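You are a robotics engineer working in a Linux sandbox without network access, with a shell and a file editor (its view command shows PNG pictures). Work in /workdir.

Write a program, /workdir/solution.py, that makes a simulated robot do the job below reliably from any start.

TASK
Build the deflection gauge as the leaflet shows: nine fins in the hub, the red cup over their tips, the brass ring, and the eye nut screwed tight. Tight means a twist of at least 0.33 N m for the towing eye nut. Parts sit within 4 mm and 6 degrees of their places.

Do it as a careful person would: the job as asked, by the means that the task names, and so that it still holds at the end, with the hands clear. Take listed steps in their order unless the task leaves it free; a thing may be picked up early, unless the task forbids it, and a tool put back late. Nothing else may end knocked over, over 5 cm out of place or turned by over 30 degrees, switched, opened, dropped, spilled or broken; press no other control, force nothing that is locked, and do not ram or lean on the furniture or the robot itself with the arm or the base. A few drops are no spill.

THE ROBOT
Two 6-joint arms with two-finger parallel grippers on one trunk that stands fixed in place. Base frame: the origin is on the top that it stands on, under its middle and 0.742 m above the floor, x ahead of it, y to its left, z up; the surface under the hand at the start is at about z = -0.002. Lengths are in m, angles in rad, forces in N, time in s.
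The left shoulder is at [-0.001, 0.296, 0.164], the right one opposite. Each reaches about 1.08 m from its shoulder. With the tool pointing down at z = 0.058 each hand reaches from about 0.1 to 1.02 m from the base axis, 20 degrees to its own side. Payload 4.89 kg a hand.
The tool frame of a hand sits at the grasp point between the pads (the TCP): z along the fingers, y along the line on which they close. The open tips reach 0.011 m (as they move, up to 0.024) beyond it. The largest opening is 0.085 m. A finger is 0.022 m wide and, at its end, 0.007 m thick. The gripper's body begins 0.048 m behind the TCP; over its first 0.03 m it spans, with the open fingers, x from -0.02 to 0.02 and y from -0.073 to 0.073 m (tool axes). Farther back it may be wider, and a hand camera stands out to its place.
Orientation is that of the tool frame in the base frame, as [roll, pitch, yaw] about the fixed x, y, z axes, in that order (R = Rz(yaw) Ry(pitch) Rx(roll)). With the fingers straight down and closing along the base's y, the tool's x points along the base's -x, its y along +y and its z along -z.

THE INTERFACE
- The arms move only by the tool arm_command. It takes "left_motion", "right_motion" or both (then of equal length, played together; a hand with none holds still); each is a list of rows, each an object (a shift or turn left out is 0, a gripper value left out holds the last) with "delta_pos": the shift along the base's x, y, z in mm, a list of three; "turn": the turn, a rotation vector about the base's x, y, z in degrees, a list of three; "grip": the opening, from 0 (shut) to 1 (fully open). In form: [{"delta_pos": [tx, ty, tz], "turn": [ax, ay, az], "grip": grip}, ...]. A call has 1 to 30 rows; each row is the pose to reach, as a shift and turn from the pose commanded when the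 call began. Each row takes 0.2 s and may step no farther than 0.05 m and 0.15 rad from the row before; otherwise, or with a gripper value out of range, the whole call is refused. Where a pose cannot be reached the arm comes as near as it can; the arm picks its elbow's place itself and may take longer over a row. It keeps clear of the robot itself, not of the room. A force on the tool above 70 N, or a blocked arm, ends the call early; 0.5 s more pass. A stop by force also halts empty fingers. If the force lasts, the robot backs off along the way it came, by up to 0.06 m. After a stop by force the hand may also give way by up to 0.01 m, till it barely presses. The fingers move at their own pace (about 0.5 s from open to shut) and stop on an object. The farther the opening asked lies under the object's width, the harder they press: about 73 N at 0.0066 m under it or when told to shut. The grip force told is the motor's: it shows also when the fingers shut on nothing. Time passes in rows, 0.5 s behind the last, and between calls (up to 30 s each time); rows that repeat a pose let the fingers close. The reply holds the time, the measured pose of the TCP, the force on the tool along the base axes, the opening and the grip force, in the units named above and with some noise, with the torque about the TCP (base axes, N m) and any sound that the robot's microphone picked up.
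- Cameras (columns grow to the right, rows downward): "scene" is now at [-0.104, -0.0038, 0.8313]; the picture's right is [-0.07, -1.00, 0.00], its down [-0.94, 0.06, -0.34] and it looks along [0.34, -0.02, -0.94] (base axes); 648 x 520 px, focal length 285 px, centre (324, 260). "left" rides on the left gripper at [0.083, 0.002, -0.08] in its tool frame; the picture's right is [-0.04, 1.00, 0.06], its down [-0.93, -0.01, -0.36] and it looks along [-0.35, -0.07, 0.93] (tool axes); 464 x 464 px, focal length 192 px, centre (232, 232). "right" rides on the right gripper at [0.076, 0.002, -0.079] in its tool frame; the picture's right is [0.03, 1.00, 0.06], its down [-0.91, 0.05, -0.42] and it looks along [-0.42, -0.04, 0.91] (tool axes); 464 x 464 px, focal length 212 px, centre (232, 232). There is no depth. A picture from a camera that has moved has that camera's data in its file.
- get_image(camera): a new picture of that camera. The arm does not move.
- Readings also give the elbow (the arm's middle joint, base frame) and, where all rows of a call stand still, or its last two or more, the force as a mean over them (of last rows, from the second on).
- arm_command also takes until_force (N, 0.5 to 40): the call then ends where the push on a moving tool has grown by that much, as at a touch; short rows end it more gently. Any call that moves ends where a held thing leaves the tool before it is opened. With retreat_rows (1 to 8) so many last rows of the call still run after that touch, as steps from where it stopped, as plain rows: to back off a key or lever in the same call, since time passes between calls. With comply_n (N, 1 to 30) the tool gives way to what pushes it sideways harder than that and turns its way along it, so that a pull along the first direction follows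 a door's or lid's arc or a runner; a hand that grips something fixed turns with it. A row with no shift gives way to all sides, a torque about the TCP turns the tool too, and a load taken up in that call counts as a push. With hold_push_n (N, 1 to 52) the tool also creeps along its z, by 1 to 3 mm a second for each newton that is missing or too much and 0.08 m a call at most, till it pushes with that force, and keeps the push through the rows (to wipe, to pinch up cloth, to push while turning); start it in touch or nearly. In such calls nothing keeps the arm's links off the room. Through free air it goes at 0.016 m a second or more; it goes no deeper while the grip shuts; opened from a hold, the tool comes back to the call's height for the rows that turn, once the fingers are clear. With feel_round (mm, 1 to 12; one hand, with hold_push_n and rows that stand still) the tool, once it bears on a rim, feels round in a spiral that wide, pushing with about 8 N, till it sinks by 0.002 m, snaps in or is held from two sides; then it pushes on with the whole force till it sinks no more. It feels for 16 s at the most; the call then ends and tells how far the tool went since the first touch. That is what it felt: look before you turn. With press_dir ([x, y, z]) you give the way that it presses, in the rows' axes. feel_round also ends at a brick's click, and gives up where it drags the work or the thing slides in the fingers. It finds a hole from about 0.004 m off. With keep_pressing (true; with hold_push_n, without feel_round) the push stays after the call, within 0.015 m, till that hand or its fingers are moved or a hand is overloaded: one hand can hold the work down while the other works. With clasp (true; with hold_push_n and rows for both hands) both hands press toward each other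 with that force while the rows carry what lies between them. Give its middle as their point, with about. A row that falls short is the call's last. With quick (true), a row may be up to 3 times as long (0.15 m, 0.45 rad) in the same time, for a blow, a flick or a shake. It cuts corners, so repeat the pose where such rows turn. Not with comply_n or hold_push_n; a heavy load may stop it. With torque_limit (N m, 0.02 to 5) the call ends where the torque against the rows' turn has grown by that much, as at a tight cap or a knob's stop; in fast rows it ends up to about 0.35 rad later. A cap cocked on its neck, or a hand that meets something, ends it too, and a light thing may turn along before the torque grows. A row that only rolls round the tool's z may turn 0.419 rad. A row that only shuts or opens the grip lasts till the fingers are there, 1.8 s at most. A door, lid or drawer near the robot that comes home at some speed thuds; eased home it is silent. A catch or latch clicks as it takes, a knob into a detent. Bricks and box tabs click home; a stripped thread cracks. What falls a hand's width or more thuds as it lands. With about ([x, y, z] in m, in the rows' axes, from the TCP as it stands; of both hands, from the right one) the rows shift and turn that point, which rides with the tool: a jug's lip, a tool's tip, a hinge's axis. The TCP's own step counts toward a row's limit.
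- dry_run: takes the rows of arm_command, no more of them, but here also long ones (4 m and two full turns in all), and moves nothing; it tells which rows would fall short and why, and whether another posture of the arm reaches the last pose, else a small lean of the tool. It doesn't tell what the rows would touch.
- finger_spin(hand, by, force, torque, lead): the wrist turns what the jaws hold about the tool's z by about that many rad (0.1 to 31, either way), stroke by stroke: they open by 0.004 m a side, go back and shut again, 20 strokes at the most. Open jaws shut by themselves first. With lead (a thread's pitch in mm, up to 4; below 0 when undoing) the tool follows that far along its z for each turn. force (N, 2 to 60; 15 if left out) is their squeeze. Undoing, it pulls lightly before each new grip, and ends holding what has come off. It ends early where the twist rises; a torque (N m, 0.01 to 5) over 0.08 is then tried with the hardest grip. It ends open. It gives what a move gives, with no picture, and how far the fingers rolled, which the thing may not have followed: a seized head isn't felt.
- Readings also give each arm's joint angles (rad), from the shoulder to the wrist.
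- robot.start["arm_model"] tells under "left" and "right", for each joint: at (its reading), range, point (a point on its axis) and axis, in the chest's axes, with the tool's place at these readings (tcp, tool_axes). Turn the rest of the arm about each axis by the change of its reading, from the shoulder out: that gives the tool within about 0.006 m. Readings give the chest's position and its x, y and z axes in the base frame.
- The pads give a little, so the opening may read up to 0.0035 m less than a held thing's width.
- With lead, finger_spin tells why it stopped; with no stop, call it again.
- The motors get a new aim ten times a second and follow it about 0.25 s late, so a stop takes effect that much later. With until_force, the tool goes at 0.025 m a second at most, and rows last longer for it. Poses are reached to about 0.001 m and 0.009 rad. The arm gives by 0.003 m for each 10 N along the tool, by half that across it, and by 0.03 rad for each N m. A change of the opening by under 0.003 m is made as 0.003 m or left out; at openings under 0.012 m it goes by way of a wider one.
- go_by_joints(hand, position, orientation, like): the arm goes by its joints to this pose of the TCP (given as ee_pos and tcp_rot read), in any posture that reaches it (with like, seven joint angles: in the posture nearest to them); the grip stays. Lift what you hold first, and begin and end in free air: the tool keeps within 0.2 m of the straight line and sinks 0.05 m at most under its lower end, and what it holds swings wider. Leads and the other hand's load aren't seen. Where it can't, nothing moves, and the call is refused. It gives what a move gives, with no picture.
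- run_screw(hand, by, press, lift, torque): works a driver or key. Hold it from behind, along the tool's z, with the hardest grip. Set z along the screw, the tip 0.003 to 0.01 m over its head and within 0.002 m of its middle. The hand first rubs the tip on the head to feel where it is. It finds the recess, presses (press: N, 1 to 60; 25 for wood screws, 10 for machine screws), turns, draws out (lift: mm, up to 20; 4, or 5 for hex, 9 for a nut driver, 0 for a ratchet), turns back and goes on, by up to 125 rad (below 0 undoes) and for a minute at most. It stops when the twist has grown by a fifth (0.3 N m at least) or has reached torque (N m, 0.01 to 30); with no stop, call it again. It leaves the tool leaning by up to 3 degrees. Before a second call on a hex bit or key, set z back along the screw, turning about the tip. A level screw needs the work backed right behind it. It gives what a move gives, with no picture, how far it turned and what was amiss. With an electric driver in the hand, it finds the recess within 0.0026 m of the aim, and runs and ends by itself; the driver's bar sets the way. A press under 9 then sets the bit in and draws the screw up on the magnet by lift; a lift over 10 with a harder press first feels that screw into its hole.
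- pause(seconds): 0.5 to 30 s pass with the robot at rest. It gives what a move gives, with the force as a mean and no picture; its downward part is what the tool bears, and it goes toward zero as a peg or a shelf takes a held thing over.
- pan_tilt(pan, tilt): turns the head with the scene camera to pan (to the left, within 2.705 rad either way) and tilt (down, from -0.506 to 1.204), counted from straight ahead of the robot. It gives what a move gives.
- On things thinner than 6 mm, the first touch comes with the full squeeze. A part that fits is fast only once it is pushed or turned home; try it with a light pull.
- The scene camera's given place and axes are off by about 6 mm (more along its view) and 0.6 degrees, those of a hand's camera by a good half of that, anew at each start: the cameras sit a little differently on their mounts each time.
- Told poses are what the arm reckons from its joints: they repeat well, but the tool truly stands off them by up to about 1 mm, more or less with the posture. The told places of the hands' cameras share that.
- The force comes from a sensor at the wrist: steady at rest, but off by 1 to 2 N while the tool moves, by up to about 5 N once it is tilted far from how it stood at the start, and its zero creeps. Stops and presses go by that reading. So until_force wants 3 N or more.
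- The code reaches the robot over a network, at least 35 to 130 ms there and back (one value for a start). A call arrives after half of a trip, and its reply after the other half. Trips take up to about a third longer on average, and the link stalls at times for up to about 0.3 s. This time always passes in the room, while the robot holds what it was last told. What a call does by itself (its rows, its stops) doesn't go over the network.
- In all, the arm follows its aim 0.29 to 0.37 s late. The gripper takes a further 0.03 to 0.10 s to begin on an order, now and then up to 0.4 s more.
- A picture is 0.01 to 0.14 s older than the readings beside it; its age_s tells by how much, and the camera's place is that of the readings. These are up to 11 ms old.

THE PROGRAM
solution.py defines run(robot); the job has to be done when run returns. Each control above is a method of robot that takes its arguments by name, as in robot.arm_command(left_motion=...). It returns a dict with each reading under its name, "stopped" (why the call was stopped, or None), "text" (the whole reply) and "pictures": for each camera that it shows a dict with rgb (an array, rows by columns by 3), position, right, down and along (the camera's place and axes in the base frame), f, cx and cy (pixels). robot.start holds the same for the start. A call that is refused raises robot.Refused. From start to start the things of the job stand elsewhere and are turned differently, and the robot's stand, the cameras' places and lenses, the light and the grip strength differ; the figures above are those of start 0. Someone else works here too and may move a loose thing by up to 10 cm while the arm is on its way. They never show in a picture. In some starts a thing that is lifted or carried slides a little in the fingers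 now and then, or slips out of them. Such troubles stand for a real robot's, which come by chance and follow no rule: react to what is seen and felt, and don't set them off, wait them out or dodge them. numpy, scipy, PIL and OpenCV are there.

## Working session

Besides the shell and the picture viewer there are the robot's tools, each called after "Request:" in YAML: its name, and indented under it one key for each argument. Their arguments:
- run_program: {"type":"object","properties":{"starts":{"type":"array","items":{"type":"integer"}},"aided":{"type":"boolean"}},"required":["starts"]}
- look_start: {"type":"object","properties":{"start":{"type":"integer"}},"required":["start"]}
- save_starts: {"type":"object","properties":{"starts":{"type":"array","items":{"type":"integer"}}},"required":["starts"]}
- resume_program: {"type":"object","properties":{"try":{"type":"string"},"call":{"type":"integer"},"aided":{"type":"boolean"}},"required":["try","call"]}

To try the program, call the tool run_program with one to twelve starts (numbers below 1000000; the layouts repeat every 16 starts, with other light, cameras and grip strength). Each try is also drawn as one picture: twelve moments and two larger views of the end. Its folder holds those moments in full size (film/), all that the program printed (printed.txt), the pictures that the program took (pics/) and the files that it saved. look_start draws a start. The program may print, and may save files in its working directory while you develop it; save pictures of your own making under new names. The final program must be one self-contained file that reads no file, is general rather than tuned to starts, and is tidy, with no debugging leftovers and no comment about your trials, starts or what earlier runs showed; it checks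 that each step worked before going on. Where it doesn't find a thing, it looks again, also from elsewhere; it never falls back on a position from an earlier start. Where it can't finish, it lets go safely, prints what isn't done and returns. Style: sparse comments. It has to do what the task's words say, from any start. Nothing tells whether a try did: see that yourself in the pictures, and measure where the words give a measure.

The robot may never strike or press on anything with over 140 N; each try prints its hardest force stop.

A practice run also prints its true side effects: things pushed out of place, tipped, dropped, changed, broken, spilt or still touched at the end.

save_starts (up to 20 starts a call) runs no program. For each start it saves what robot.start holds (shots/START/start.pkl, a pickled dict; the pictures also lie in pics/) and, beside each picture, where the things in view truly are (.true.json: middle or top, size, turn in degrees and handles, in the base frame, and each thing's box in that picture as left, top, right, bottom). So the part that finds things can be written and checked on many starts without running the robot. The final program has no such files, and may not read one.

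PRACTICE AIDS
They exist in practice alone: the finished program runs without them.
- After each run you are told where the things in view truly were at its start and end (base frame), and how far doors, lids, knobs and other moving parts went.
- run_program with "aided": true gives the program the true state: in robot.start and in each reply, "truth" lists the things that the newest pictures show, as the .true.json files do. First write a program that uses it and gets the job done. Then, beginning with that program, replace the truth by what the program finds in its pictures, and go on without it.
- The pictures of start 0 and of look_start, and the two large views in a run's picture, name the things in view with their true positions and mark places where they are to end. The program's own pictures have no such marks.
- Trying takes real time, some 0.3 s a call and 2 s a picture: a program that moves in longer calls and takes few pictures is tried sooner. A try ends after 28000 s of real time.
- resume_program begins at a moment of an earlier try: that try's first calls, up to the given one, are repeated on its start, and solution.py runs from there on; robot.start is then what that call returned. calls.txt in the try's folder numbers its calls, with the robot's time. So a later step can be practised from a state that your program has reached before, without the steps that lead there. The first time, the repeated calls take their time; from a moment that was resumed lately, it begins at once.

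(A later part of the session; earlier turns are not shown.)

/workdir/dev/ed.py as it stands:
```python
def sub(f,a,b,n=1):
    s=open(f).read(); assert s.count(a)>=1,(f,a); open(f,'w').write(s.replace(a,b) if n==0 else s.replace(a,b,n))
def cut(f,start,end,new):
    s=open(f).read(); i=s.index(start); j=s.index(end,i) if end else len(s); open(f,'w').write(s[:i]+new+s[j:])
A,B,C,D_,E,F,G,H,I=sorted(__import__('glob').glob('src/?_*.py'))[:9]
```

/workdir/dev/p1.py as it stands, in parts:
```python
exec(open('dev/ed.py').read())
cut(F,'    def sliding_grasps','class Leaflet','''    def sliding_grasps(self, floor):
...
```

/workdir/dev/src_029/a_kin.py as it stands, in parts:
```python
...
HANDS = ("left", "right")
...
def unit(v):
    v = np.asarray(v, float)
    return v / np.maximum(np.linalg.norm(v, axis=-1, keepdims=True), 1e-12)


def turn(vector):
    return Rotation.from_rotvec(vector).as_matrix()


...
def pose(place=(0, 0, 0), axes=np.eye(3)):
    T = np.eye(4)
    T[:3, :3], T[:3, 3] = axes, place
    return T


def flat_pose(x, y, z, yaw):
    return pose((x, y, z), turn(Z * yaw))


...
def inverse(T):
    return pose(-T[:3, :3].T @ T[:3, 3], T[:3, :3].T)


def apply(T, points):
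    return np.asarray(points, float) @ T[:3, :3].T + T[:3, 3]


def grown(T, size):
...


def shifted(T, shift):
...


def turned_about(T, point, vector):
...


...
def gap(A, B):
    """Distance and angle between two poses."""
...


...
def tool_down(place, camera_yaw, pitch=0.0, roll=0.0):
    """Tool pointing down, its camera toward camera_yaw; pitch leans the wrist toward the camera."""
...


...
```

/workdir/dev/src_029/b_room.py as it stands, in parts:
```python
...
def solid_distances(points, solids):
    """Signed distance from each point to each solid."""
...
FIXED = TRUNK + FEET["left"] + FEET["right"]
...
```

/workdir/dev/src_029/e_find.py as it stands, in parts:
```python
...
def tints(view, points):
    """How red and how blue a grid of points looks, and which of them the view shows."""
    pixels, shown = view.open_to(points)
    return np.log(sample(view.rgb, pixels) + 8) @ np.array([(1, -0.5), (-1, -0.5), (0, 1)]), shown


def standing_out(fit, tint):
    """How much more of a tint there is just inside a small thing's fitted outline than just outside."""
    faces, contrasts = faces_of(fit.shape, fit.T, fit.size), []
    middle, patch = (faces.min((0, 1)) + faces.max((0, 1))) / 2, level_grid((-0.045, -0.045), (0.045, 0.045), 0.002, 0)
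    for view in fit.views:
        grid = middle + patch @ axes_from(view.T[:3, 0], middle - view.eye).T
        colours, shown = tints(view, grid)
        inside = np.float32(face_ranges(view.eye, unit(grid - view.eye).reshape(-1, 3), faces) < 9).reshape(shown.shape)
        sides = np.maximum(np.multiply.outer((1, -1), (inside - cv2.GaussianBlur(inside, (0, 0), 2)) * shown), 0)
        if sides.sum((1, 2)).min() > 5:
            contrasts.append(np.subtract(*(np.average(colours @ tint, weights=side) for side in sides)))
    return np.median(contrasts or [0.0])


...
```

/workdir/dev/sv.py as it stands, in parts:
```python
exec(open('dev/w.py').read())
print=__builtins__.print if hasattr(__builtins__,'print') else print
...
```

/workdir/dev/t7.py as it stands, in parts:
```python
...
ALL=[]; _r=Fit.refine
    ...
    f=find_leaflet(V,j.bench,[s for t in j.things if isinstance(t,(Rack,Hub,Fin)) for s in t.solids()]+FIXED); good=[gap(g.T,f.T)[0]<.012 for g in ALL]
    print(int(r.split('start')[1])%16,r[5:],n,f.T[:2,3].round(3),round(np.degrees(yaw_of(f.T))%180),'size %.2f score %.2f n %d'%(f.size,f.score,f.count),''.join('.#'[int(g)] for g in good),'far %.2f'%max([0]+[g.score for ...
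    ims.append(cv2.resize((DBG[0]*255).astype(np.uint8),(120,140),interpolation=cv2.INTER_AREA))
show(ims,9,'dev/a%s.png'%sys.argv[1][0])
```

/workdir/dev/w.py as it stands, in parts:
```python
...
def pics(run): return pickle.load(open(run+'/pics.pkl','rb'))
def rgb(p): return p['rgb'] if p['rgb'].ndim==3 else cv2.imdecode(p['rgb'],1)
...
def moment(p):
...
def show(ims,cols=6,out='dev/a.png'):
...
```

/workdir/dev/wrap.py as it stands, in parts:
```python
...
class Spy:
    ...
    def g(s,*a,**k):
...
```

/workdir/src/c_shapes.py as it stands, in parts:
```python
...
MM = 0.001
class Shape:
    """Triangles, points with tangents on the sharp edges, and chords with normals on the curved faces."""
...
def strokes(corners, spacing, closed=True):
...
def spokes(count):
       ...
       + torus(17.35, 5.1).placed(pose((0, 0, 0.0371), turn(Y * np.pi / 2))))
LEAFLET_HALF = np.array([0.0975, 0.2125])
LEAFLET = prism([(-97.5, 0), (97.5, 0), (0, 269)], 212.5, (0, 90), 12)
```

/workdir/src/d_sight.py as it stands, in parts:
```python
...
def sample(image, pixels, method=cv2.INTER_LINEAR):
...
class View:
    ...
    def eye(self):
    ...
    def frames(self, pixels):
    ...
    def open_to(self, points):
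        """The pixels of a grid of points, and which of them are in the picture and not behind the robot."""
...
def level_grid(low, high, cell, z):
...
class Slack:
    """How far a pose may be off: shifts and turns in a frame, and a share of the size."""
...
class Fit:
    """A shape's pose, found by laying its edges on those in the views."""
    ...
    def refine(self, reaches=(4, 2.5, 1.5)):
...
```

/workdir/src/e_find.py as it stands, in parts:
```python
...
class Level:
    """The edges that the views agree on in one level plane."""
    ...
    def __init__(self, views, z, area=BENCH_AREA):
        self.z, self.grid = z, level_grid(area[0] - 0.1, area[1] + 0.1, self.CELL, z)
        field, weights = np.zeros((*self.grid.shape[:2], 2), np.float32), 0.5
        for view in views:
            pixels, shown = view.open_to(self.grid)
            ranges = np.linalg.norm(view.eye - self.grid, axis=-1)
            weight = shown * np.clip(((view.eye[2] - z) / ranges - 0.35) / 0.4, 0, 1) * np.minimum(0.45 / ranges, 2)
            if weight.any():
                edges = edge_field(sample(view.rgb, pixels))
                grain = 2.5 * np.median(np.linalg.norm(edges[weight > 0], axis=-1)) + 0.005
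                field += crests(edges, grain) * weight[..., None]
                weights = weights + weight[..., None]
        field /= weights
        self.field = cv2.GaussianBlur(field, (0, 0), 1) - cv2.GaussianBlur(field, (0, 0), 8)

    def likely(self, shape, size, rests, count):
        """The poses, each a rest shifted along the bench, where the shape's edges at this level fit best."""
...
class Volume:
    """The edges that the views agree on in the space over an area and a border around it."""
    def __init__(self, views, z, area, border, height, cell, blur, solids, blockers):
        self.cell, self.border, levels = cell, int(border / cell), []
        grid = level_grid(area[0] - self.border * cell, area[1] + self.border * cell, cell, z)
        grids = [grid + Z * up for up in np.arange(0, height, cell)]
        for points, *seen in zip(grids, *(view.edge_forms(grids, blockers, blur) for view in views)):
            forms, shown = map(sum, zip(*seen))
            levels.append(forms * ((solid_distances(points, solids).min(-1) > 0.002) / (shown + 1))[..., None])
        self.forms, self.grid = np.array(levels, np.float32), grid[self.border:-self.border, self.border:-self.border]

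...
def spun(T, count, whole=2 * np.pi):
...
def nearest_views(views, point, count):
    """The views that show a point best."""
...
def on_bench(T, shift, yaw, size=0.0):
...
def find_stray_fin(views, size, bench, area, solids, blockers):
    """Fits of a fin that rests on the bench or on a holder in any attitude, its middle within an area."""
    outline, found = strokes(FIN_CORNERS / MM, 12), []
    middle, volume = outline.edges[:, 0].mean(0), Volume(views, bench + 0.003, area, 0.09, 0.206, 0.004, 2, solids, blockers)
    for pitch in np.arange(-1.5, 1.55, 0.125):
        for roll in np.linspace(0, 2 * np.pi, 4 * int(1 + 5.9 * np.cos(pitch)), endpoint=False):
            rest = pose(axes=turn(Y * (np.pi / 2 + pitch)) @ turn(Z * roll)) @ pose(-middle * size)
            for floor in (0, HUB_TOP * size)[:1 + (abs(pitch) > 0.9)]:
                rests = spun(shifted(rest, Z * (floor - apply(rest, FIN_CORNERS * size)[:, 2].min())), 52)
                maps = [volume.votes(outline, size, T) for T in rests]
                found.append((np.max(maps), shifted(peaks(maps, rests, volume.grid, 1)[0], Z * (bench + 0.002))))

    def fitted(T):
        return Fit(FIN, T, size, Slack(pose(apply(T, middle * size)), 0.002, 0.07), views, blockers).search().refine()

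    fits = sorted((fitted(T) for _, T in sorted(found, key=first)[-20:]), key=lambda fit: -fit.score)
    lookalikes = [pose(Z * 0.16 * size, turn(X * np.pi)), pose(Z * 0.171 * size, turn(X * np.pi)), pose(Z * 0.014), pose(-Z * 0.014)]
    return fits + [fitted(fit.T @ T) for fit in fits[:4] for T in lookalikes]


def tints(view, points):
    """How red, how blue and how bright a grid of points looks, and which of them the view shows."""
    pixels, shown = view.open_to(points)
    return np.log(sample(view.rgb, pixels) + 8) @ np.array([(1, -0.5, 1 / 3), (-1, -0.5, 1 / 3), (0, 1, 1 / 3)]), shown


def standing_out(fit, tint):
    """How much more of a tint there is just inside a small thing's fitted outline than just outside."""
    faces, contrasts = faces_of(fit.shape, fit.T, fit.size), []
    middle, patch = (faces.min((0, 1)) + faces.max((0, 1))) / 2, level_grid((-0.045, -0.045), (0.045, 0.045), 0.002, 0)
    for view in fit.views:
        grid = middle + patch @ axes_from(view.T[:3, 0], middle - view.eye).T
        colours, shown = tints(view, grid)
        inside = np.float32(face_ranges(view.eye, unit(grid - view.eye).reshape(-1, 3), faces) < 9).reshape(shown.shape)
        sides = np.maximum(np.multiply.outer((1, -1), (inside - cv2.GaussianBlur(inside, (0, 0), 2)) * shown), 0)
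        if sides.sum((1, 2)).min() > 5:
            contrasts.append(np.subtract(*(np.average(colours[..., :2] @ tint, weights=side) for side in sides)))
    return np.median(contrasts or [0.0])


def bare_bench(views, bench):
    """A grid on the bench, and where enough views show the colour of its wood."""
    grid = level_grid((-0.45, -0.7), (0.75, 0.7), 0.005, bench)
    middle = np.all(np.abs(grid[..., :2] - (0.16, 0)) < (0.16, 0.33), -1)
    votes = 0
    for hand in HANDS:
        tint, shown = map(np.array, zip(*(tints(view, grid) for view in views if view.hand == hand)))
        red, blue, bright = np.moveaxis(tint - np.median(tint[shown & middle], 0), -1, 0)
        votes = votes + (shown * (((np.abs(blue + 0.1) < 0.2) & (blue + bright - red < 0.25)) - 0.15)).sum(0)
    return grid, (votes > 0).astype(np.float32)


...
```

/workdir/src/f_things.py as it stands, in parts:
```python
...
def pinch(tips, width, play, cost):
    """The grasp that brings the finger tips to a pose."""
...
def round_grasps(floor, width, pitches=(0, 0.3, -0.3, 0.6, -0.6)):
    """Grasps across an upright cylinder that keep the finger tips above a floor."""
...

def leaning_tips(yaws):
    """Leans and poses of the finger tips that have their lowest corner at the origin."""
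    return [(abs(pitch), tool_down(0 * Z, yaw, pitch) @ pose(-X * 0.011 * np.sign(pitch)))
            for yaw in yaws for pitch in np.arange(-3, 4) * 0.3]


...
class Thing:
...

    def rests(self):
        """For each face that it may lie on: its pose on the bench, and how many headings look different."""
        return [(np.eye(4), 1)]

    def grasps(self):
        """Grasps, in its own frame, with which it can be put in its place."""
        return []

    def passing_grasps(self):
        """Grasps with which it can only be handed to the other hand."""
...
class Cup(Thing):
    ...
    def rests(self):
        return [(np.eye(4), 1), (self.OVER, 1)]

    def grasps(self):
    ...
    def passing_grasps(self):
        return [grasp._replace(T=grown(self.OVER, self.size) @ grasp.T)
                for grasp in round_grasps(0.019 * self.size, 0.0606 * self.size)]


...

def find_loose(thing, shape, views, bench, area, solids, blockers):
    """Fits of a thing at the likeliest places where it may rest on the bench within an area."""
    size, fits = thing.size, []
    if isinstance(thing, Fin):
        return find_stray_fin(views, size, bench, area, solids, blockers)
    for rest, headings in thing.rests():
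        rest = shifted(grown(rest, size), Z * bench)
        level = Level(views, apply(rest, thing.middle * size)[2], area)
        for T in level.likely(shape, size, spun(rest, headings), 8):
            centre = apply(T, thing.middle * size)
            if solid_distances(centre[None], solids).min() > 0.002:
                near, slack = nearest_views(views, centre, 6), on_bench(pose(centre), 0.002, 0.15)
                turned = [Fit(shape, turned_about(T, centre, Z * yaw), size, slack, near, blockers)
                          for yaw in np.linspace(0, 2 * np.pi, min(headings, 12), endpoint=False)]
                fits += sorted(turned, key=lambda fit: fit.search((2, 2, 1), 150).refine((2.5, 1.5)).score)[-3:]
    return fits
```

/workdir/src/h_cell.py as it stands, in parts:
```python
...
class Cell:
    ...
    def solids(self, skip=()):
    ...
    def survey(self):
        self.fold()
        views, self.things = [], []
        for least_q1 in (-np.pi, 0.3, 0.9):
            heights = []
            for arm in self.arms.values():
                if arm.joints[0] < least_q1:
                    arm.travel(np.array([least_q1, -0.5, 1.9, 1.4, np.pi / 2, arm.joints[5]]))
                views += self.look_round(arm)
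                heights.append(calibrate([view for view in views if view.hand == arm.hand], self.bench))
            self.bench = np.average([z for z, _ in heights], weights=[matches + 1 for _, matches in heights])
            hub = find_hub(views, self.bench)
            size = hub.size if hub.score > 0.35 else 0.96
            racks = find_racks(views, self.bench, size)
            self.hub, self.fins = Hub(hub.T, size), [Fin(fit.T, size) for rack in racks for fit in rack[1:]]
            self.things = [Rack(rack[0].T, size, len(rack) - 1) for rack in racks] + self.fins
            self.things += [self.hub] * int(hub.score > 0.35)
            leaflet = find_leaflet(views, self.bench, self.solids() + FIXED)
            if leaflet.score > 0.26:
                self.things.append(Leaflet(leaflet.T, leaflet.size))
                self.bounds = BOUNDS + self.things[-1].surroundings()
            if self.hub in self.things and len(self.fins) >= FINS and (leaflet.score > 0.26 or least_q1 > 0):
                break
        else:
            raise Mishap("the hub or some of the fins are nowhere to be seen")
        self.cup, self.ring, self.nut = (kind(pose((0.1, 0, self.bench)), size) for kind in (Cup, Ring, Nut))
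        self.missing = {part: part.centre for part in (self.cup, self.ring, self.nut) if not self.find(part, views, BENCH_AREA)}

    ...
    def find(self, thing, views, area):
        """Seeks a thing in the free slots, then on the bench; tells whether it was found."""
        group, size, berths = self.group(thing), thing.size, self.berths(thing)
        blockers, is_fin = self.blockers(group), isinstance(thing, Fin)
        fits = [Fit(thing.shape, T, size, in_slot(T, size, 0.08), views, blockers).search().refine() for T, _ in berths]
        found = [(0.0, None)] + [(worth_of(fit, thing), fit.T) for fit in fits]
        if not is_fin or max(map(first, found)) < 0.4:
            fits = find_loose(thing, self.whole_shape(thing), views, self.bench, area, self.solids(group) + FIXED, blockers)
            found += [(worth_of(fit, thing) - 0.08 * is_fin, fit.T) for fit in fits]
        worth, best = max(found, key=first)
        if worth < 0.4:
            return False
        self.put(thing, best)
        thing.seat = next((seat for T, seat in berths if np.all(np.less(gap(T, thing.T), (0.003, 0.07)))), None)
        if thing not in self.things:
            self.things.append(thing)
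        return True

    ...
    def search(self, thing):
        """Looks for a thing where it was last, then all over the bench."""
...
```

View /workdir/dev/a.png

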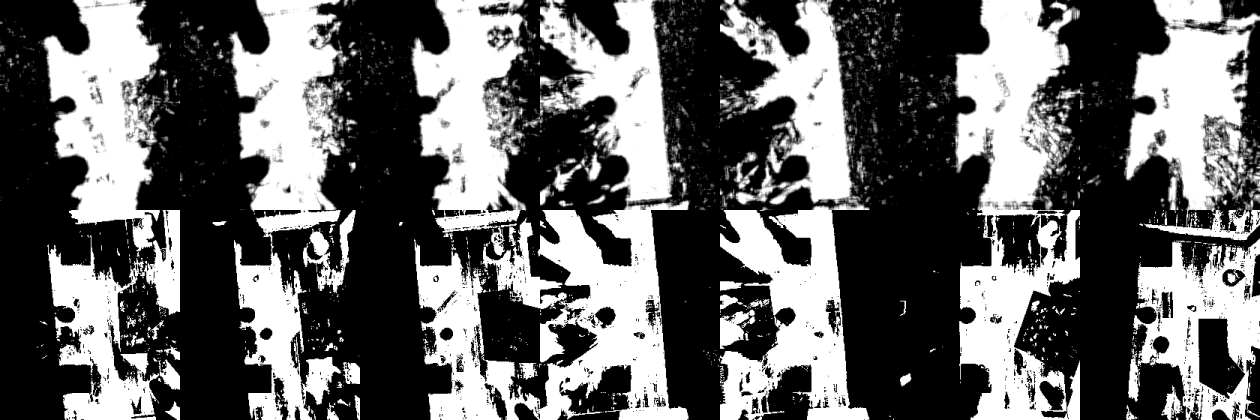

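```bash
cd /workdir && export OMP_NUM_THREADS=1 OPENBLAS_NUM_THREADS=1 && python - <<'EOF'
exec(open('dev/ed.py').read())
cut(E,"def bare_bench(",None,'''def bare_bench(views, grid, palest):
    """Where in a grid on the bench enough views show the colour of its wood."""
    middle, votes = np.all(np.abs(grid[..., :2] - (0.16, 0)) < (0.16, 0.33), -1), 0
    for hand in HANDS:
        tint, shown = map(np.array, zip(*(tints(view, grid) for view in views if view.hand == hand)))
        red, blue, bright = np.moveaxis(tint - np.median(tint[shown & middle], 0), -1, 0)
        votes = votes + (shown * (((np.abs(blue + 0.1) < 0.2) & (blue + bright - red < palest)) - 0.15)).sum(0)
    return np.float32(votes > 0)


def find_leaflet(views, bench, solids):
    """The leaflet's stand, sought where the bench's colour has a hole of its size that no solid explains."""
    def mean_over(image, T, half):
        part = np.all(np.abs(apply(inverse(T), level_grid((-0.3, -0.3), (0.301, 0.301), 0.005, 0))[..., :2]) < half, -1)
        return cv2.filter2D(image, -1, part / part.sum(), borderType=cv2.BORDER_CONSTANT)

    grid, rests, fits = level_grid((-0.45, -0.7), (0.75, 0.7), 0.005, bench), spun(pose(Z * bench), 30, np.pi), []
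    taken, (deep, wide) = np.float32(solid_distances(grid + Z * 0.01, solids).min(-1) < 0), LEAFLET_HALF
    for palest in (np.inf, 0.25):
        bare, maps = np.maximum(bare_bench(views, grid, palest), taken), []
        for T in rests:
            ends = np.minimum(*(mean_over(bare, T @ pose(Y * way * (wide + 0.025)), (deep, 0.025)) for way in (-1, 1)))
            front = np.maximum(*(mean_over(bare, T @ pose(X * way * (deep + 0.025)), (0.025, wide)) for way in (-1, 1)))
            maps.append((ends + front) / 2 - mean_over(bare + 10 * taken, T, LEAFLET_HALF))
        fits += [Fit(LEAFLET, T @ pose(Y * k * 0.03), 1.0, Slack(T, (0.01, 0.02, 0), (0, 0, 0.06), 0.06), views)
                 for T in peaks(maps, rests, grid, 3) for k in (-1, 0, 1)]
    global DBG; DBG=bare,np.max(maps,0),peaks(maps, rests, grid, 4)
    return max((fit.search((8, 4, 4, 2, 1)).refine() for fit in fits), key=lambda fit: (fit.score - 0.2) * fit.count)
''')
EOF
(python dev/t7.py 0::2 > dev/a1.txt 2>&1 & python dev/t7.py 1::2 > dev/a2.txt 2>&1; wait); sort -n dev/a1.txt dev/a2.txt
```

```text
0 029_start32 14 [ 0.476 -0.035] 5 size 0.96 score 0.38 n 1012 ###......###...... far 0.00 hole 0.80
1 029_start33 14 [ 0.411 -0.037] 3 size 0.92 score 0.36 n 1160 ###......###...... far 0.08 hole 0.77
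1 031_start49 14 [ 0.412 -0.035] 3 size 0.92 score 0.34 n 1223 ###......###...... far 0.07 hole 0.79
2 029_start34 14 [0.459 0.051] 19 size 0.93 score 0.37 n 836 ###......###...... far 0.29 hole 0.65
2 031_start50 14 [0.458 0.05 ] 19 size 0.93 score 0.42 n 736 ##.......###...... far 0.12 hole 0.63
3 029_start35 14 [0.435 0.053] 177 size 0.96 score 0.35 n 1034 ###............... far 0.25 hole 0.60
3 031_start51 14 [0.435 0.053] 177 size 0.96 score 0.33 n 1270 ###............... far 0.17 hole 0.64
4 022_start20 28 [0.459 0.065] 174 size 1.05 score 0.41 n 920 ###......###...... far 0.12 hole 0.64
4 029_start36 14 [0.458 0.065] 174 size 1.04 score 0.42 n 879 ###.........###... far 0.11 hole 0.51
4 031_start52 14 [0.458 0.065] 174 size 1.04 score 0.42 n 850 ###......###...... far 0.00 hole 0.54
5 029_start37 14 [0.399 0.075] 4 size 1.01 score 0.33 n 1317 ......###......### far 0.09 hole 0.57
5 031_start53 14 [0.399 0.074] 4 size 1.00 score 0.33 n 1257 ###......###...... far 0.10 hole 0.60
6 022_start22 14 [0.45  0.138] 173 size 0.92 score 0.40 n 1149 ###......###...... far 0.00 hole 0.82
6 029_start38 14 [0.449 0.138] 173 size 0.91 score 0.34 n 1164 ###......#..###... far 0.09 hole 0.72
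6 031_start54 14 [0.45  0.138] 173 size 0.92 score 0.35 n 1343 ###......###...... far 0.00 hole 0.88
7 022_start23 14 [0.435 0.228] 180 size 0.96 score 0.36 n 999 ###......###...... far 0.11 hole 0.64
7 029_start39 14 [0.435 0.23 ] 179 size 0.96 score 0.32 n 923 ###.........###... far 0.13 hole 0.60
7 031_start55 14 [0.435 0.227] 179 size 0.95 score 0.34 n 1010 ###......###...... far 0.10 hole 0.70
8 022_start24 14 [0.433 0.081] 3 size 1.05 score 0.37 n 965 ###......###...... far 0.20 hole 0.61
8 029_start40 14 [0.431 0.079] 3 size 1.05 score 0.37 n 1140 ...###............ far 0.11 hole 0.62
8 031_start56 14 [0.432 0.08 ] 3 size 1.05 score 0.35 n 976 ###............... far 0.09 hole 0.61
9 022_start25 14 [ 0.482 -0.038] 176 size 0.99 score 0.37 n 991 ###......###...... far 0.00 hole 0.86
9 029_start41 14 [ 0.482 -0.037] 176 size 1.00 score 0.36 n 1067 ###......###...... far 0.00 hole 0.82
10 022_start26 14 [ 0.464 -0.061] 175 size 1.01 score 0.43 n 977 ###......###...... far 0.00 hole 0.77
10 029_start42 14 [ 0.464 -0.061] 175 size 1.01 score 0.40 n 930 ###......###...... far 0.00 hole 0.81
11 022_start27 14 [0.455 0.031] 3 size 1.07 score 0.38 n 890 ##.......###...... far 0.08 hole 0.64
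11 031_start43 14 [0.456 0.031] 3 size 1.07 score 0.38 n 1026 ###............... far 0.12 hole 0.61
13 022_start29 28 [-0.181  0.018] 175 size 0.97 score 0.27 n 476 ......##.......... far 0.19 hole 0.57
13 031_start45 28 [ 0.422 -0.274] 175 size 0.99 score 0.26 n 1120 ......#........... far 0.16 hole 0.53
14 022_start30 14 [0.422 0.041] 177 size 1.05 score 0.40 n 971 ###......###...... far 0.09 hole 0.61
14 031_start46 14 [0.422 0.041] 177 size 1.05 score 0.36 n 987 ###.........###... far 0.08 hole 0.59
15 022_start31 14 [ 0.44  -0.086] 179 size 1.02 score 0.33 n 920 ###......###...... far 0.11 hole 0.57
15 031_start47 14 [ 0.44  -0.086] 179 size 1.02 score 0.31 n 1045 ###......###...... far 0.14 hole 0.59
```

```bash
cd /workdir && export OMP_NUM_THREADS=1 OPENBLAS_NUM_THREADS=1 && python - <<'EOF'
exec(open('dev/ed.py').read())
sub(E,"How red, how blue and how bright a grid","How red and how blue a grid")
sub(E,"np.array([(1, -0.5, 1 / 3), (-1, -0.5, 1 / 3), (0, 1, 1 / 3)]), shown","np.array([(1, -0.5), (-1, -0.5), (0, 1)]), shown")
sub(E,"colours[..., :2] @ tint,","colours @ tint,")
sub(C,"LEAFLET_HALF = np.array([0.0975, 0.2125])\n","""PAGE = np.array([(97.5, 212.5, 0), (0, 212.5, 269), (0, -212.5, 269), (97.5, -212.5, 0)])
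PAGE_SIDES = [strokes(PAGE[[k - 1, k]], 25, closed=False) for k in range(4)]
""")
cut(E,"def bare_bench(",None,'''def bare_bench(views, grid):
    """Where in a grid on the bench enough views show the colour of its wood."""
    middle, votes = np.all(np.abs(grid[..., :2] - (0.16, 0)) < (0.16, 0.33), -1), 0
    for hand in HANDS:
        tint, shown = map(np.array, zip(*(tints(view, grid) for view in views if view.hand == hand)))
        blue = tint[..., 1] - np.median(tint[shown & middle, 1])
        votes = votes + (shown * ((np.abs(blue + 0.1) < 0.2) - 0.15)).sum(0)
    return np.float32(votes > 0)


def find_leaflet(views, bench, solids):
    """The leaflet's stand, sought by the hole that it makes in the bench's colour and by the edges of its page."""
    def mean_over(image, T, half):
        part = np.all(np.abs(apply(inverse(T), level_grid((-0.3, -0.3), (0.301, 0.301), 0.01, 0))[..., :2]) < half, -1)
        return cv2.filter2D(image, -1, part / part.sum(), borderType=cv2.BORDER_CONSTANT)

    volume = Volume(views, bench, np.array([(-0.45, -0.65), (0.75, 0.65)]), 0.28, 0.31, 0.01, 3, solids, Shape().faces)
    grid, rests, (deep, wide, _), holes = volume.grid, spun(np.eye(4), 90), PAGE[0] * MM, []
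    taken = np.float32(solid_distances(grid + Z * 0.01, solids).min(-1) < 0)
    bare = np.maximum(bare_bench(views, grid), taken)
    for T in rests:
        ends = np.minimum(*(mean_over(bare, T @ pose(Y * way * (wide + 0.025)), (deep, 0.025)) for way in (-1, 1)))
        front = mean_over(bare, T @ pose(X * (deep + 0.025)), (0.025, wide))
        holes.append((ends + front) / 2 - mean_over(bare + 10 * taken, T, (deep, wide)))
    guesses = [(T @ pose(Y * k * 0.03), 1.0) for T in peaks(holes, rests, grid, 4) for k in (-1, 0, 1)]
    for size in (0.92, 0.99, 1.06):
        edges = [sum(np.sqrt(np.maximum(volume.votes(side, size, T), 0)) for side in PAGE_SIDES) for T in rests]
        guesses += [(T, size) for T in peaks(np.multiply(edges, np.greater(holes, 0)), rests, grid, 2)]
    fits = [Fit(LEAFLET, shifted(T, Z * bench), size, Slack(T, (0.01, 0.02, 0), (0, 0, 0.05), 0.06), views)
            for T, size in guesses]
    global DBG; DBG=bare,np.max(holes,0)[67,26]
    return max((fit.search((8, 4, 4, 2, 1)).refine() for fit in fits), key=lambda fit: (fit.score - 0.25) * fit.count)
''')
EOF
sed -i "s/'hole %.2f'%DBG\[1\].max()/'hole %.2f %ds'%(DBG[1].max(),time.time()-t0)/" dev/t7.py
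(python dev/t7.py 0::2 > dev/a1.txt 2>&1 & python dev/t7.py 1::2 > dev/a2.txt 2>&1; wait); sort -n dev/a1.txt dev/a2.txt
```

```text
0 029_start32 14 [ 0.476 -0.035] 5 size 0.96 score 0.38 n 1013 ###............... far 0.25 hole 0.16 8s
1 029_start33 14 [ 0.411 -0.037] 3 size 0.92 score 0.36 n 1160 ###............... far 0.27 hole 0.27 9s
1 031_start49 14 [ 0.412 -0.035] 3 size 0.92 score 0.34 n 1223 ###............... far 0.30 hole 0.25 8s
2 029_start34 14 [0.459 0.051] 19 size 0.93 score 0.36 n 842 ###............... far 0.30 hole 0.16 8s
2 031_start50 14 [0.458 0.05 ] 19 size 0.93 score 0.43 n 737 ###............... far 0.32 hole 0.21 8s
3 029_start35 14 [0.435 0.053] 177 size 0.96 score 0.35 n 1034 ###............... far 0.32 hole 0.41 8s
3 031_start51 14 [0.435 0.053] 177 size 0.96 score 0.33 n 1270 ###............... far 0.24 hole 0.39 8s
4 022_start20 28 [0.459 0.065] 174 size 1.05 score 0.41 n 920 ###.........#..#.. far 0.36 hole 0.14 8s
4 029_start36 14 [0.458 0.065] 174 size 1.04 score 0.42 n 879 ###............... far 0.29 hole 0.14 8s
4 031_start52 14 [0.417 0.065] 175 size 1.01 score 0.32 n 1091 ###............... far 0.14 hole 0.14 8s
5 029_start37 14 [0.399 0.075] 4 size 1.01 score 0.33 n 1315 ...###............ far 0.31 hole 0.37 8s
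5 031_start53 14 [0.399 0.074] 4 size 1.00 score 0.33 n 1257 ###............... far 0.35 hole 0.39 8s
6 022_start22 14 [0.45  0.138] 173 size 0.92 score 0.40 n 1149 ###............... far 0.27 hole 0.37 8s
6 029_start38 14 [0.449 0.138] 173 size 0.91 score 0.34 n 1164 ###............... far 0.28 hole 0.41 8s
6 031_start54 14 [0.45  0.138] 173 size 0.92 score 0.35 n 1343 ###............... far 0.35 hole 0.37 8s
7 022_start23 14 [0.435 0.228] 180 size 0.96 score 0.36 n 1000 ###.........#..#.. far 0.44 hole 0.19 8s
7 029_start39 14 [ 0.458 -0.563] 95 size 0.97 score 0.55 n 372 ...............#.. far 0.32 hole 0.36 8s
7 031_start55 14 [0.435 0.227] 179 size 0.95 score 0.35 n 1010 ###.........#..... far 0.41 hole 0.41 8s
8 022_start24 14 [0.433 0.081] 3 size 1.05 score 0.37 n 965 ###............... far 0.30 hole 0.44 8s
8 029_start40 14 [0.431 0.079] 3 size 1.05 score 0.37 n 1140 ###............... far 0.23 hole 0.44 8s
8 031_start56 14 [0.432 0.079] 3 size 1.05 score 0.35 n 976 ###..............# far 0.26 hole 0.44 9s
9 022_start25 14 [ 0.482 -0.038] 176 size 0.99 score 0.36 n 992 ###............... far 0.36 hole 0.22 8s
9 029_start41 14 [ 0.481 -0.037] 176 size 1.00 score 0.36 n 1067 ###............... far 0.25 hole 0.24 8s
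10 022_start26 14 [ 0.464 -0.061] 175 size 1.01 score 0.43 n 977 ###..........#...# far 0.26 hole 0.24 8s
10 029_start42 14 [ 0.464 -0.061] 175 size 1.01 score 0.40 n 930 ###.........#.#... far 0.27 hole 0.20 9s
11 022_start27 14 [0.455 0.031] 3 size 1.07 score 0.38 n 890 .##............... far 0.35 hole 0.19 8s
11 031_start43 14 [0.456 0.031] 3 size 1.07 score 0.38 n 1026 .##............... far 0.22 hole 0.21 8s
13 022_start29 28 [-0.188  0.019] 172 size 0.97 score 0.39 n 411 ............#.#..# far 0.25 hole 0.45 8s
13 031_start45 28 [-0.188  0.018] 172 size 0.97 score 0.45 n 470 ............#.#... far 0.26 hole 0.21 9s
14 022_start30 14 [0.422 0.041] 177 size 1.05 score 0.40 n 971 ###............... far 0.27 hole 0.42 9s
14 031_start46 14 [0.422 0.041] 177 size 1.05 score 0.36 n 987 ###............... far 0.30 hole 0.41 8s
15 022_start31 14 [ 0.44  -0.086] 179 size 1.01 score 0.34 n 918 ###............... far 0.26 hole 0.16 8s
15 031_start47 14 [-0.132 -0.181] 1 size 0.86 score 0.41 n 427 ......#........... far 0.36 hole 0.15 8s
```

```bash
cd /workdir && export OMP_NUM_THREADS=1 OPENBLAS_NUM_THREADS=1 && python - <<'EOF'
exec(open('dev/ed.py').read())
sub(E,"def find_leaflet(",'''def print_agrees(fit):
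    """How well the views agree on the print of a fitted leaflet's pages."""
    up, along, _ = np.moveaxis(level_grid((0.08, 0.05), (0.93, 0.96), 0.012, 0), -1, 0)[..., None]
    page, alike, pairs = (PAGE[0] + up * (PAGE[1] - PAGE[0]) + along * (PAGE[3] - PAGE[0])) * MM * fit.size, 0, 3000
    for T in (fit.T, fit.T @ flat_pose(0, 0, 0, np.pi)):
        points, marks = apply(T, page), [0 * up[..., 0]]
        for view in fit.views:
            if unit(view.eye - points[0, 0]) @ T[:3, :3] @ (0.94, 0, 0.34) > 0.2:
                pixels, shown = view.open_to(points)
                image = sample(view.rgb[..., 1], pixels)
                marks.append(np.sign(cv2.blur(image, (2, 3)) - cv2.blur(image, (2, 15))) * shown)
        count = np.abs(marks).sum(0)
        alike, pairs = alike + (np.sum(marks, 0) ** 2 - count).sum(), pairs + (count ** 2 - count).sum()
    return alike / pairs


def find_leaflet(''')
sub(E,"key=lambda fit: (fit.score - 0.25) * fit.count)","key=lambda fit: fit.score * print_agrees(fit))")
sub('dev/t7.py',"'far %.2f'%max([0]+[g.score for g in ALL if gap(g.T,f.T)[0]>.15 and g.count>300])","'print %.2f far %.2f'%(print_agrees(f),max([0]+[print_agrees(g) for g in ALL if gap(g.T,f.T)[0]>.03])),'prod %.3f %.3f'%(f.score*print_agrees(f),max([0]+[g.score*print_agrees(g) for g in ALL if gap(g.T,f.T)[0]>.03]))")
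EOF
(python dev/t7.py 0::2 > dev/a1.txt 2>&1 & python dev/t7.py 1::2 > dev/a2.txt 2>&1; wait); sort -n dev/a1.txt dev/a2.txt | sed 's/hole.*//; s/size //; s/start//'
```

```text
0 029_32 14 [ 0.476 -0.035] 5 0.96 score 0.38 n 1013 ###............... print 0.44 far 0.22 prod 0.168 0.023 
1 029_33 14 [ 0.411 -0.037] 3 0.92 score 0.36 n 1160 ###............... print 0.27 far 0.13 prod 0.097 0.013 
1 031_49 14 [ 0.412 -0.035] 3 0.92 score 0.34 n 1223 ###............... print 0.29 far 0.17 prod 0.097 0.021 
2 029_34 14 [0.459 0.051] 19 0.93 score 0.37 n 835 ###............... print 0.35 far 0.21 prod 0.127 0.019 
2 031_50 14 [0.458 0.05 ] 19 0.93 score 0.43 n 737 ###............... print 0.36 far 0.36 prod 0.151 0.024 
3 029_35 14 [0.435 0.053] 177 0.96 score 0.35 n 1034 ###............... print 0.37 far 0.08 prod 0.131 0.019 
3 031_51 14 [0.435 0.053] 177 0.96 score 0.33 n 1270 ###............... print 0.29 far 0.12 prod 0.097 0.010 
4 022_20 28 [0.459 0.065] 174 1.05 score 0.41 n 920 ###.........#..#.. print 0.34 far 0.22 prod 0.140 0.044 
4 029_36 14 [0.458 0.065] 174 1.04 score 0.42 n 879 ###............... print 0.40 far 0.27 prod 0.170 0.027 
4 031_52 14 [ 0.502 -0.077] 79 0.96 score 0.14 n 1002 ...###............ print 0.31 far 0.16 prod 0.043 0.032 
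5 029_37 14 [0.399 0.075] 4 1.01 score 0.33 n 1315 ...###............ print 0.25 far 0.13 prod 0.082 0.012 
5 031_53 14 [0.399 0.074] 4 1.00 score 0.33 n 1257 ###............... print 0.24 far 0.27 prod 0.080 0.021 
6 022_22 14 [0.45  0.138] 173 0.92 score 0.40 n 1149 ###............... print 0.26 far 0.06 prod 0.102 0.008 
6 029_38 14 [0.449 0.138] 173 0.91 score 0.34 n 1164 ###............... print 0.26 far 0.11 prod 0.088 0.015 
6 031_54 14 [0.45  0.138] 173 0.92 score 0.35 n 1343 ###............... print 0.27 far 0.15 prod 0.095 0.043 
7 022_23 14 [0.435 0.228] 180 0.96 score 0.36 n 1000 ###.........#..#.. print 0.35 far 0.36 prod 0.127 0.055 
7 029_39 14 [0.435 0.23 ] 179 0.96 score 0.32 n 920 ###............... print 0.34 far 0.41 prod 0.109 0.085 
7 031_55 14 [0.435 0.227] 179 0.95 score 0.35 n 1010 ###.........#..... print 0.31 far 0.17 prod 0.107 0.022 
8 022_24 14 [0.433 0.081] 3 1.05 score 0.37 n 965 ###............... print 0.33 far 0.13 prod 0.122 0.013 
8 029_40 14 [0.431 0.079] 3 1.05 score 0.37 n 1140 ###............... print 0.26 far 0.24 prod 0.096 0.022 
8 031_56 14 [0.432 0.08 ] 3 1.05 score 0.34 n 973 ###..............# print 0.31 far 0.15 prod 0.108 0.022 
9 022_25 14 [ 0.482 -0.038] 176 0.99 score 0.36 n 992 ###............... print 0.36 far 0.12 prod 0.132 0.010 
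9 029_41 14 [ 0.482 -0.037] 176 1.00 score 0.36 n 1067 ###............... print 0.30 far 0.03 prod 0.109 0.005 
10 022_26 14 [ 0.464 -0.061] 175 1.01 score 0.43 n 977 ###..........#...# print 0.31 far 0.07 prod 0.137 0.018 
10 029_42 14 [ 0.464 -0.061] 175 1.01 score 0.40 n 934 ###.........#.#... print 0.38 far 0.06 prod 0.152 0.013 
11 022_27 14 [0.455 0.031] 3 1.07 score 0.38 n 890 .##............... print 0.34 far 0.17 prod 0.130 0.015 
11 031_43 14 [0.456 0.031] 3 1.07 score 0.38 n 1026 .##............... print 0.32 far 0.15 prod 0.123 0.013 
13 022_29 28 [-0.188  0.019] 172 0.97 score 0.39 n 411 ............#.#..# print 0.57 far 0.29 prod 0.223 0.035 
13 031_45 28 [-0.188  0.018] 172 0.97 score 0.45 n 470 ............#.#... print 0.60 far 0.31 prod 0.268 0.044 
14 022_30 14 [0.422 0.041] 177 1.05 score 0.40 n 971 ###............... print 0.27 far 0.28 prod 0.108 0.062 
14 031_46 14 [0.422 0.041] 177 1.05 score 0.36 n 987 ###............... print 0.25 far 0.19 prod 0.089 0.023 
15 022_31 14 [ 0.44  -0.086] 179 1.01 score 0.34 n 918 ###............... print 0.40 far 0.17 prod 0.135 0.027 
15 031_47 14 [ 0.44  -0.086] 179 1.02 score 0.31 n 1043 ###............... print 0.35 far 0.18 prod 0.108 0.019 
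```

```bash
cd /workdir && export OMP_NUM_THREADS=1 OPENBLAS_NUM_THREADS=1 && python - <<'EOF'
exec(open('dev/ed.py').read())
cut(E,"def find_leaflet(",None,'''def find_leaflet(views, bench, solids):
    """The leaflet's stand, sought by the hole that it makes in the bench's colour and by its edges; else None."""
    def mean_over(image, T, half):
        part = np.all(np.abs(apply(inverse(T), level_grid((-0.3, -0.3), (0.301, 0.301), 0.01, 0))[..., :2]) < half, -1)
        return cv2.filter2D(image, -1, part / part.sum())[volume.inner]

    volume = Volume(views, bench, np.array([(-0.3, -0.4), (0.6, 0.4)]), 0.28, 0.31, 0.01, 3, solids, Shape().faces)
    grid, rests, (deep, wide, _), holes = volume.grid[volume.inner], spun(np.eye(4), 90), PAGE[0] * MM, []
    taken = np.float32(solid_distances(volume.grid + Z * 0.01, solids).min(-1) < 0)
    bare = np.maximum(bare_bench(views, volume.grid), taken)
    for T in rests:
        ends = np.minimum(*(mean_over(bare, T @ pose(Y * way * (wide + 0.025)), (deep, 0.025)) for way in (-1, 1)))
        front = mean_over(bare, T @ pose(X * (deep + 0.025)), (0.025, wide))
        holes.append((ends + front) / 2 - mean_over(bare + 10 * taken, T, (deep, wide)))
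    guesses = [(T @ pose(shift), 1.0) for T in peaks(holes, rests, grid, 3) for shift in (0 * Z, *spokes(6)[1:] * 0.025)]
    for size in (0.92, 0.99, 1.06):
        edges = [sum(np.sqrt(np.maximum(volume.votes(side, size, T), 0)) for side in PAGE_SIDES) for T in rests]
        guesses += [(T, size) for T in peaks(np.multiply(edges, np.greater(holes, -0.2)), rests, grid, 3)]
    fits = [Fit(LEAFLET, shifted(T, Z * bench), size, Slack(T, (0.008, 0.02, 0), (0, 0, 0.05), 0.05), views)
            for T, size in guesses]
    worth, best = max(((fit.search((8, 4, 4, 2, 1)).refine().score * print_agrees(fit), fit) for fit in fits), key=first)
    return best if worth > 0.06 else None
''')
sub(E,'''        grid = level_grid(area[0] - self.border * cell, area[1] + self.border * cell, cell, z)
        grids = [grid + Z * up for up in np.arange(0, height, cell)]''','''        self.grid = level_grid(area[0] - self.border * cell, area[1] + self.border * cell, cell, z)
        grids = [self.grid + Z * up for up in np.arange(0, height, cell)]''')
sub(E,"self.forms, self.grid = np.array(levels, np.float32), grid[self.border:-self.border, self.border:-self.border]","self.forms, self.inner = np.array(levels, np.float32), (slice(self.border, -self.border),) * 2")
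sub(E,"self.grid.shape[:2]\n        return sum","self.grid[self.inner].shape[:2]\n        return sum")
sub(E,"peaks(maps, rests, volume.grid, 1)","peaks(maps, rests, volume.grid[volume.inner], 1)")
sub(H,"if leaflet.score > 0.26:","if leaflet:")
sub(H,"(leaflet.score > 0.26 or least_q1 > 0)","(leaflet or least_q1 > 0)")
sub('dev/t7.py',",'hole %.2f %ds'%(DBG[1].max(),time.time()-t0)","")
cut('dev/t7.py',"    ims.append",None,"")
EOF
(python dev/t7.py 0::2 > dev/a1.txt 2>&1 & python dev/t7.py 1::2 > dev/a2.txt 2>&1; wait); sort -n dev/a1.txt dev/a2.txt | sed 's/print.*prod//; s/size //; s/start//; s/score//'
```

```text
0 029_32 14 [ 0.476 -0.035] 5 0.96  0.39 n 1013 #######................#......  0.169 0.059
1 029_33 14 [ 0.411 -0.037] 3 0.92  0.36 n 1161 ######........................  0.097 0.018
1 031_49 14 [ 0.412 -0.035] 3 0.92  0.34 n 1223 #####.........................  0.097 0.028
2 029_34 14 [0.459 0.051] 19 0.93  0.37 n 836 #######..............#........  0.127 0.023
2 031_50 14 [0.458 0.05 ] 19 0.93  0.43 n 737 .......#.###.........#........  0.151 0.061
3 029_35 14 [0.435 0.054] 177 0.96  0.35 n 1034 ###.###.......................  0.132 0.027
3 031_51 14 [0.435 0.053] 177 0.96  0.33 n 1269 #######....................#..  0.097 0.013
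4 022_20 28 [0.459 0.065] 174 1.05  0.41 n 920 ######...............#...#.#..  0.140 0.040
4 029_36 14 [0.458 0.065] 174 1.04  0.42 n 879 ######.......................#  0.170 0.122
4 031_52 14 [0.458 0.065] 174 1.04  0.42 n 850 ..###................#........  0.151 0.060
5 029_37 14 [0.399 0.075] 4 1.00  0.33 n 1318 .......#######................  0.082 0.014
5 031_53 14 [0.399 0.074] 4 1.00  0.33 n 1257 #######.......................  0.080 0.019
6 022_22 14 [0.45  0.138] 173 0.92  0.40 n 1148 #######..............#........  0.102 0.058
6 029_38 14 [0.461 0.157] 173 1.01  0.32 n 1020 ....#.........................  0.089 0.014
6 031_54 14 [0.45  0.138] 173 0.92  0.35 n 1343 ###.###................#.....#  0.095 0.014
7 022_23 14 [0.442 0.244] 180 1.04  0.33 n 923 ...##.........................  0.128 0.031
7 029_39 14 [0.435 0.231] 179 0.96  0.32 n 920 #######.......................  0.109 0.056
7 031_55 14 [0.435 0.227] 179 0.95  0.34 n 1010 #######..............#........  0.106 0.040
8 022_24 14 [0.433 0.081] 3 1.05  0.37 n 965 #.####..................#...#.  0.122 0.070
8 029_40 14 [0.431 0.079] 3 1.05  0.37 n 1141 ######........................  0.096 0.055
8 031_56 14 [0.432 0.079] 3 1.05  0.35 n 976 #####.......................#.  0.107 0.075
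9 022_25 14 [ 0.482 -0.038] 176 0.99  0.36 n 991 #######.......................  0.132 0.080
9 029_41 14 [ 0.482 -0.037] 176 1.00  0.36 n 1067 #######.......................  0.109 0.081
10 022_26 14 [ 0.464 -0.061] 175 1.01  0.43 n 977 #######..............#..#..#..  0.137 0.019
10 029_42 14 [ 0.464 -0.061] 175 1.01  0.40 n 930 #######..............#..#..#..  0.152 0.056
11 022_27 14 [0.455 0.031] 3 1.07  0.38 n 890 #.###.........................  0.130 0.087
11 031_43 14 [0.456 0.031] 3 1.07  0.39 n 1026 #.###.........................  0.123 0.021
13 022_29 28 [-0.188  0.019] 172 0.97  0.39 n 411 .....................#..#...#.  0.224 0.067
13 031_45 28 [-0.188  0.018] 172 0.97  0.45 n 470 .....................#..#...#.  0.268 0.088
14 022_30 14 [0.422 0.041] 177 1.05  0.40 n 971 ######........................  0.108 0.069
14 031_46 14 [0.422 0.041] 177 1.05  0.36 n 987 ######........................  0.089 0.071
15 022_31 14 [ 0.44  -0.086] 179 1.01  0.33 n 916 #######.......................  0.135 0.057
15 031_47 14 [ 0.44  -0.086] 179 1.02  0.31 n 1050 ######...................#....  0.108 0.023
```

```bash
cd /workdir && export OMP_NUM_THREADS=1 OPENBLAS_NUM_THREADS=1 && python - <<'EOF'
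exec(open('dev/ed.py').read())
cut(E,"    fits = [Fit(LEAFLET, shifted(T, Z * bench)",None,'''    fits = [Fit(LEAFLET, shifted(T, Z * bench), size, Slack(T, (0.008, 0.02, 0), (0, 0, 0.05), 0.05), views)
            .search((8, 4, 4, 2, 1)).refine() for T, size in guesses]
    return max([(0.03, None)] + [((fit.score - 0.15) * print_agrees(fit), fit) for fit in fits], key=first)[1]
''')
sub(F,"def leaning_tips(",'''def rim_grasps(height, width, pitches):
    """Grasps across a cylinder that come from its side."""
    return [pinch(tool_down(Z * height, yaw, pitch * side) @ pose(Z * 0.008), width, 0.016, 0.5)
            for pitch in pitches for side in (-1, 1) for yaw in np.arange(12) * np.pi / 6]


def leaning_tips(''')
sub(F,"        return [(np.eye(4), 1), (self.OVER, 1)]\n","""        return [(np.eye(4), 1), (self.OVER, 1), (pose((-0.011, 0, 0.0326), turn(Y * 2.223)), 12),
                (pose((-0.014, 0, 0.0303), turn(Y * np.pi / 2)), 12)]
""")
sub(F,"""        return [grasp._replace(T=grown(self.OVER, self.size) @ grasp.T)
                for grasp in round_grasps(0.019 * self.size, 0.0606 * self.size)]
""","""        over, width = grown(self.OVER, self.size), 0.0606 * self.size
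        return ([grasp._replace(T=over @ grasp.T) for grasp in round_grasps(0.019 * self.size, width)]
                + rim_grasps(0.005 * self.size, width, (1.57, 2.1)))
""")
sub(F,"""    def grasps(self):
        return round_grasps(0.002, 0.0372 * self.size)
""","""    def rests(self):
        return [(np.eye(4), 1), (pose((-0.005, 0, 0.0186), turn(Y * np.pi / 2)), 11)]

    def grasps(self):
        return round_grasps(0.002, 0.0372 * self.size)

    def passing_grasps(self):
        return rim_grasps(0.003 * self.size, 0.0372 * self.size, (1.57, 1.2, 1.95))
""")
cut(F,"def find_loose(",None,'''def find_loose(thing, shape, views, bench, area, solids, blockers, rests):
    """Fits of a thing at the likeliest places within an area where it may lie in one of some rests."""
    size, fits = thing.size, []
    if isinstance(thing, Fin):
        return find_stray_fin(views, size, bench, area, solids, blockers)
    for rest, headings in rests:
        rest = shifted(grown(rest, size), Z * bench)
        level = Level(views, apply(rest, thing.middle * size)[2], area)
        for T in level.likely(shape, size, spun(rest, headings), 8):
            centre = apply(T, thing.middle * size)
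            if solid_distances(centre[None], solids).min() > 0.002:
                near, slack = nearest_views(views, centre, 6), on_bench(pose(centre), 0.002, 0.15)
                turned = [Fit(shape, turned_about(T, centre, Z * yaw), size, slack, near, blockers)
                          for yaw in np.linspace(0, 2 * np.pi, min(headings, 12), endpoint=False)]
                fits += sorted(turned, key=lambda fit: fit.search((2, 2, 1), 150).refine((2.5, 1.5)).score)[-3:]
    return fits
''')
sub(H,"self.solids(group) + FIXED, blockers)","self.solids(group) + FIXED, blockers, thing.rests())")
EOF
cat > dev/t8.py <<'EOF'
exec(open('dev/w.py').read())
P=pics('runs/031_start55'); c=np.array([.016,-.325,.013]); ims=[]
for k in range(66,86):
    j,v=moment(P[k]); px,sh=v.open_to(c[None,None])
    if v.frames(px).all():
        x,y=px[0,0]; ims.append(cv2.putText(cv2.warpAffine(v.rgb.astype(np.uint8),np.array([[2,0,100-2*x],[0,2,100-2*y]]),(200,200),flags=cv2.INTER_CUBIC),'%d %d'%(k,sh[0,0]),(2,14),0,.5,(255,255,0)))
show(ims,7)
EOF
python dev/t8.py
```

```text
(no output)
```

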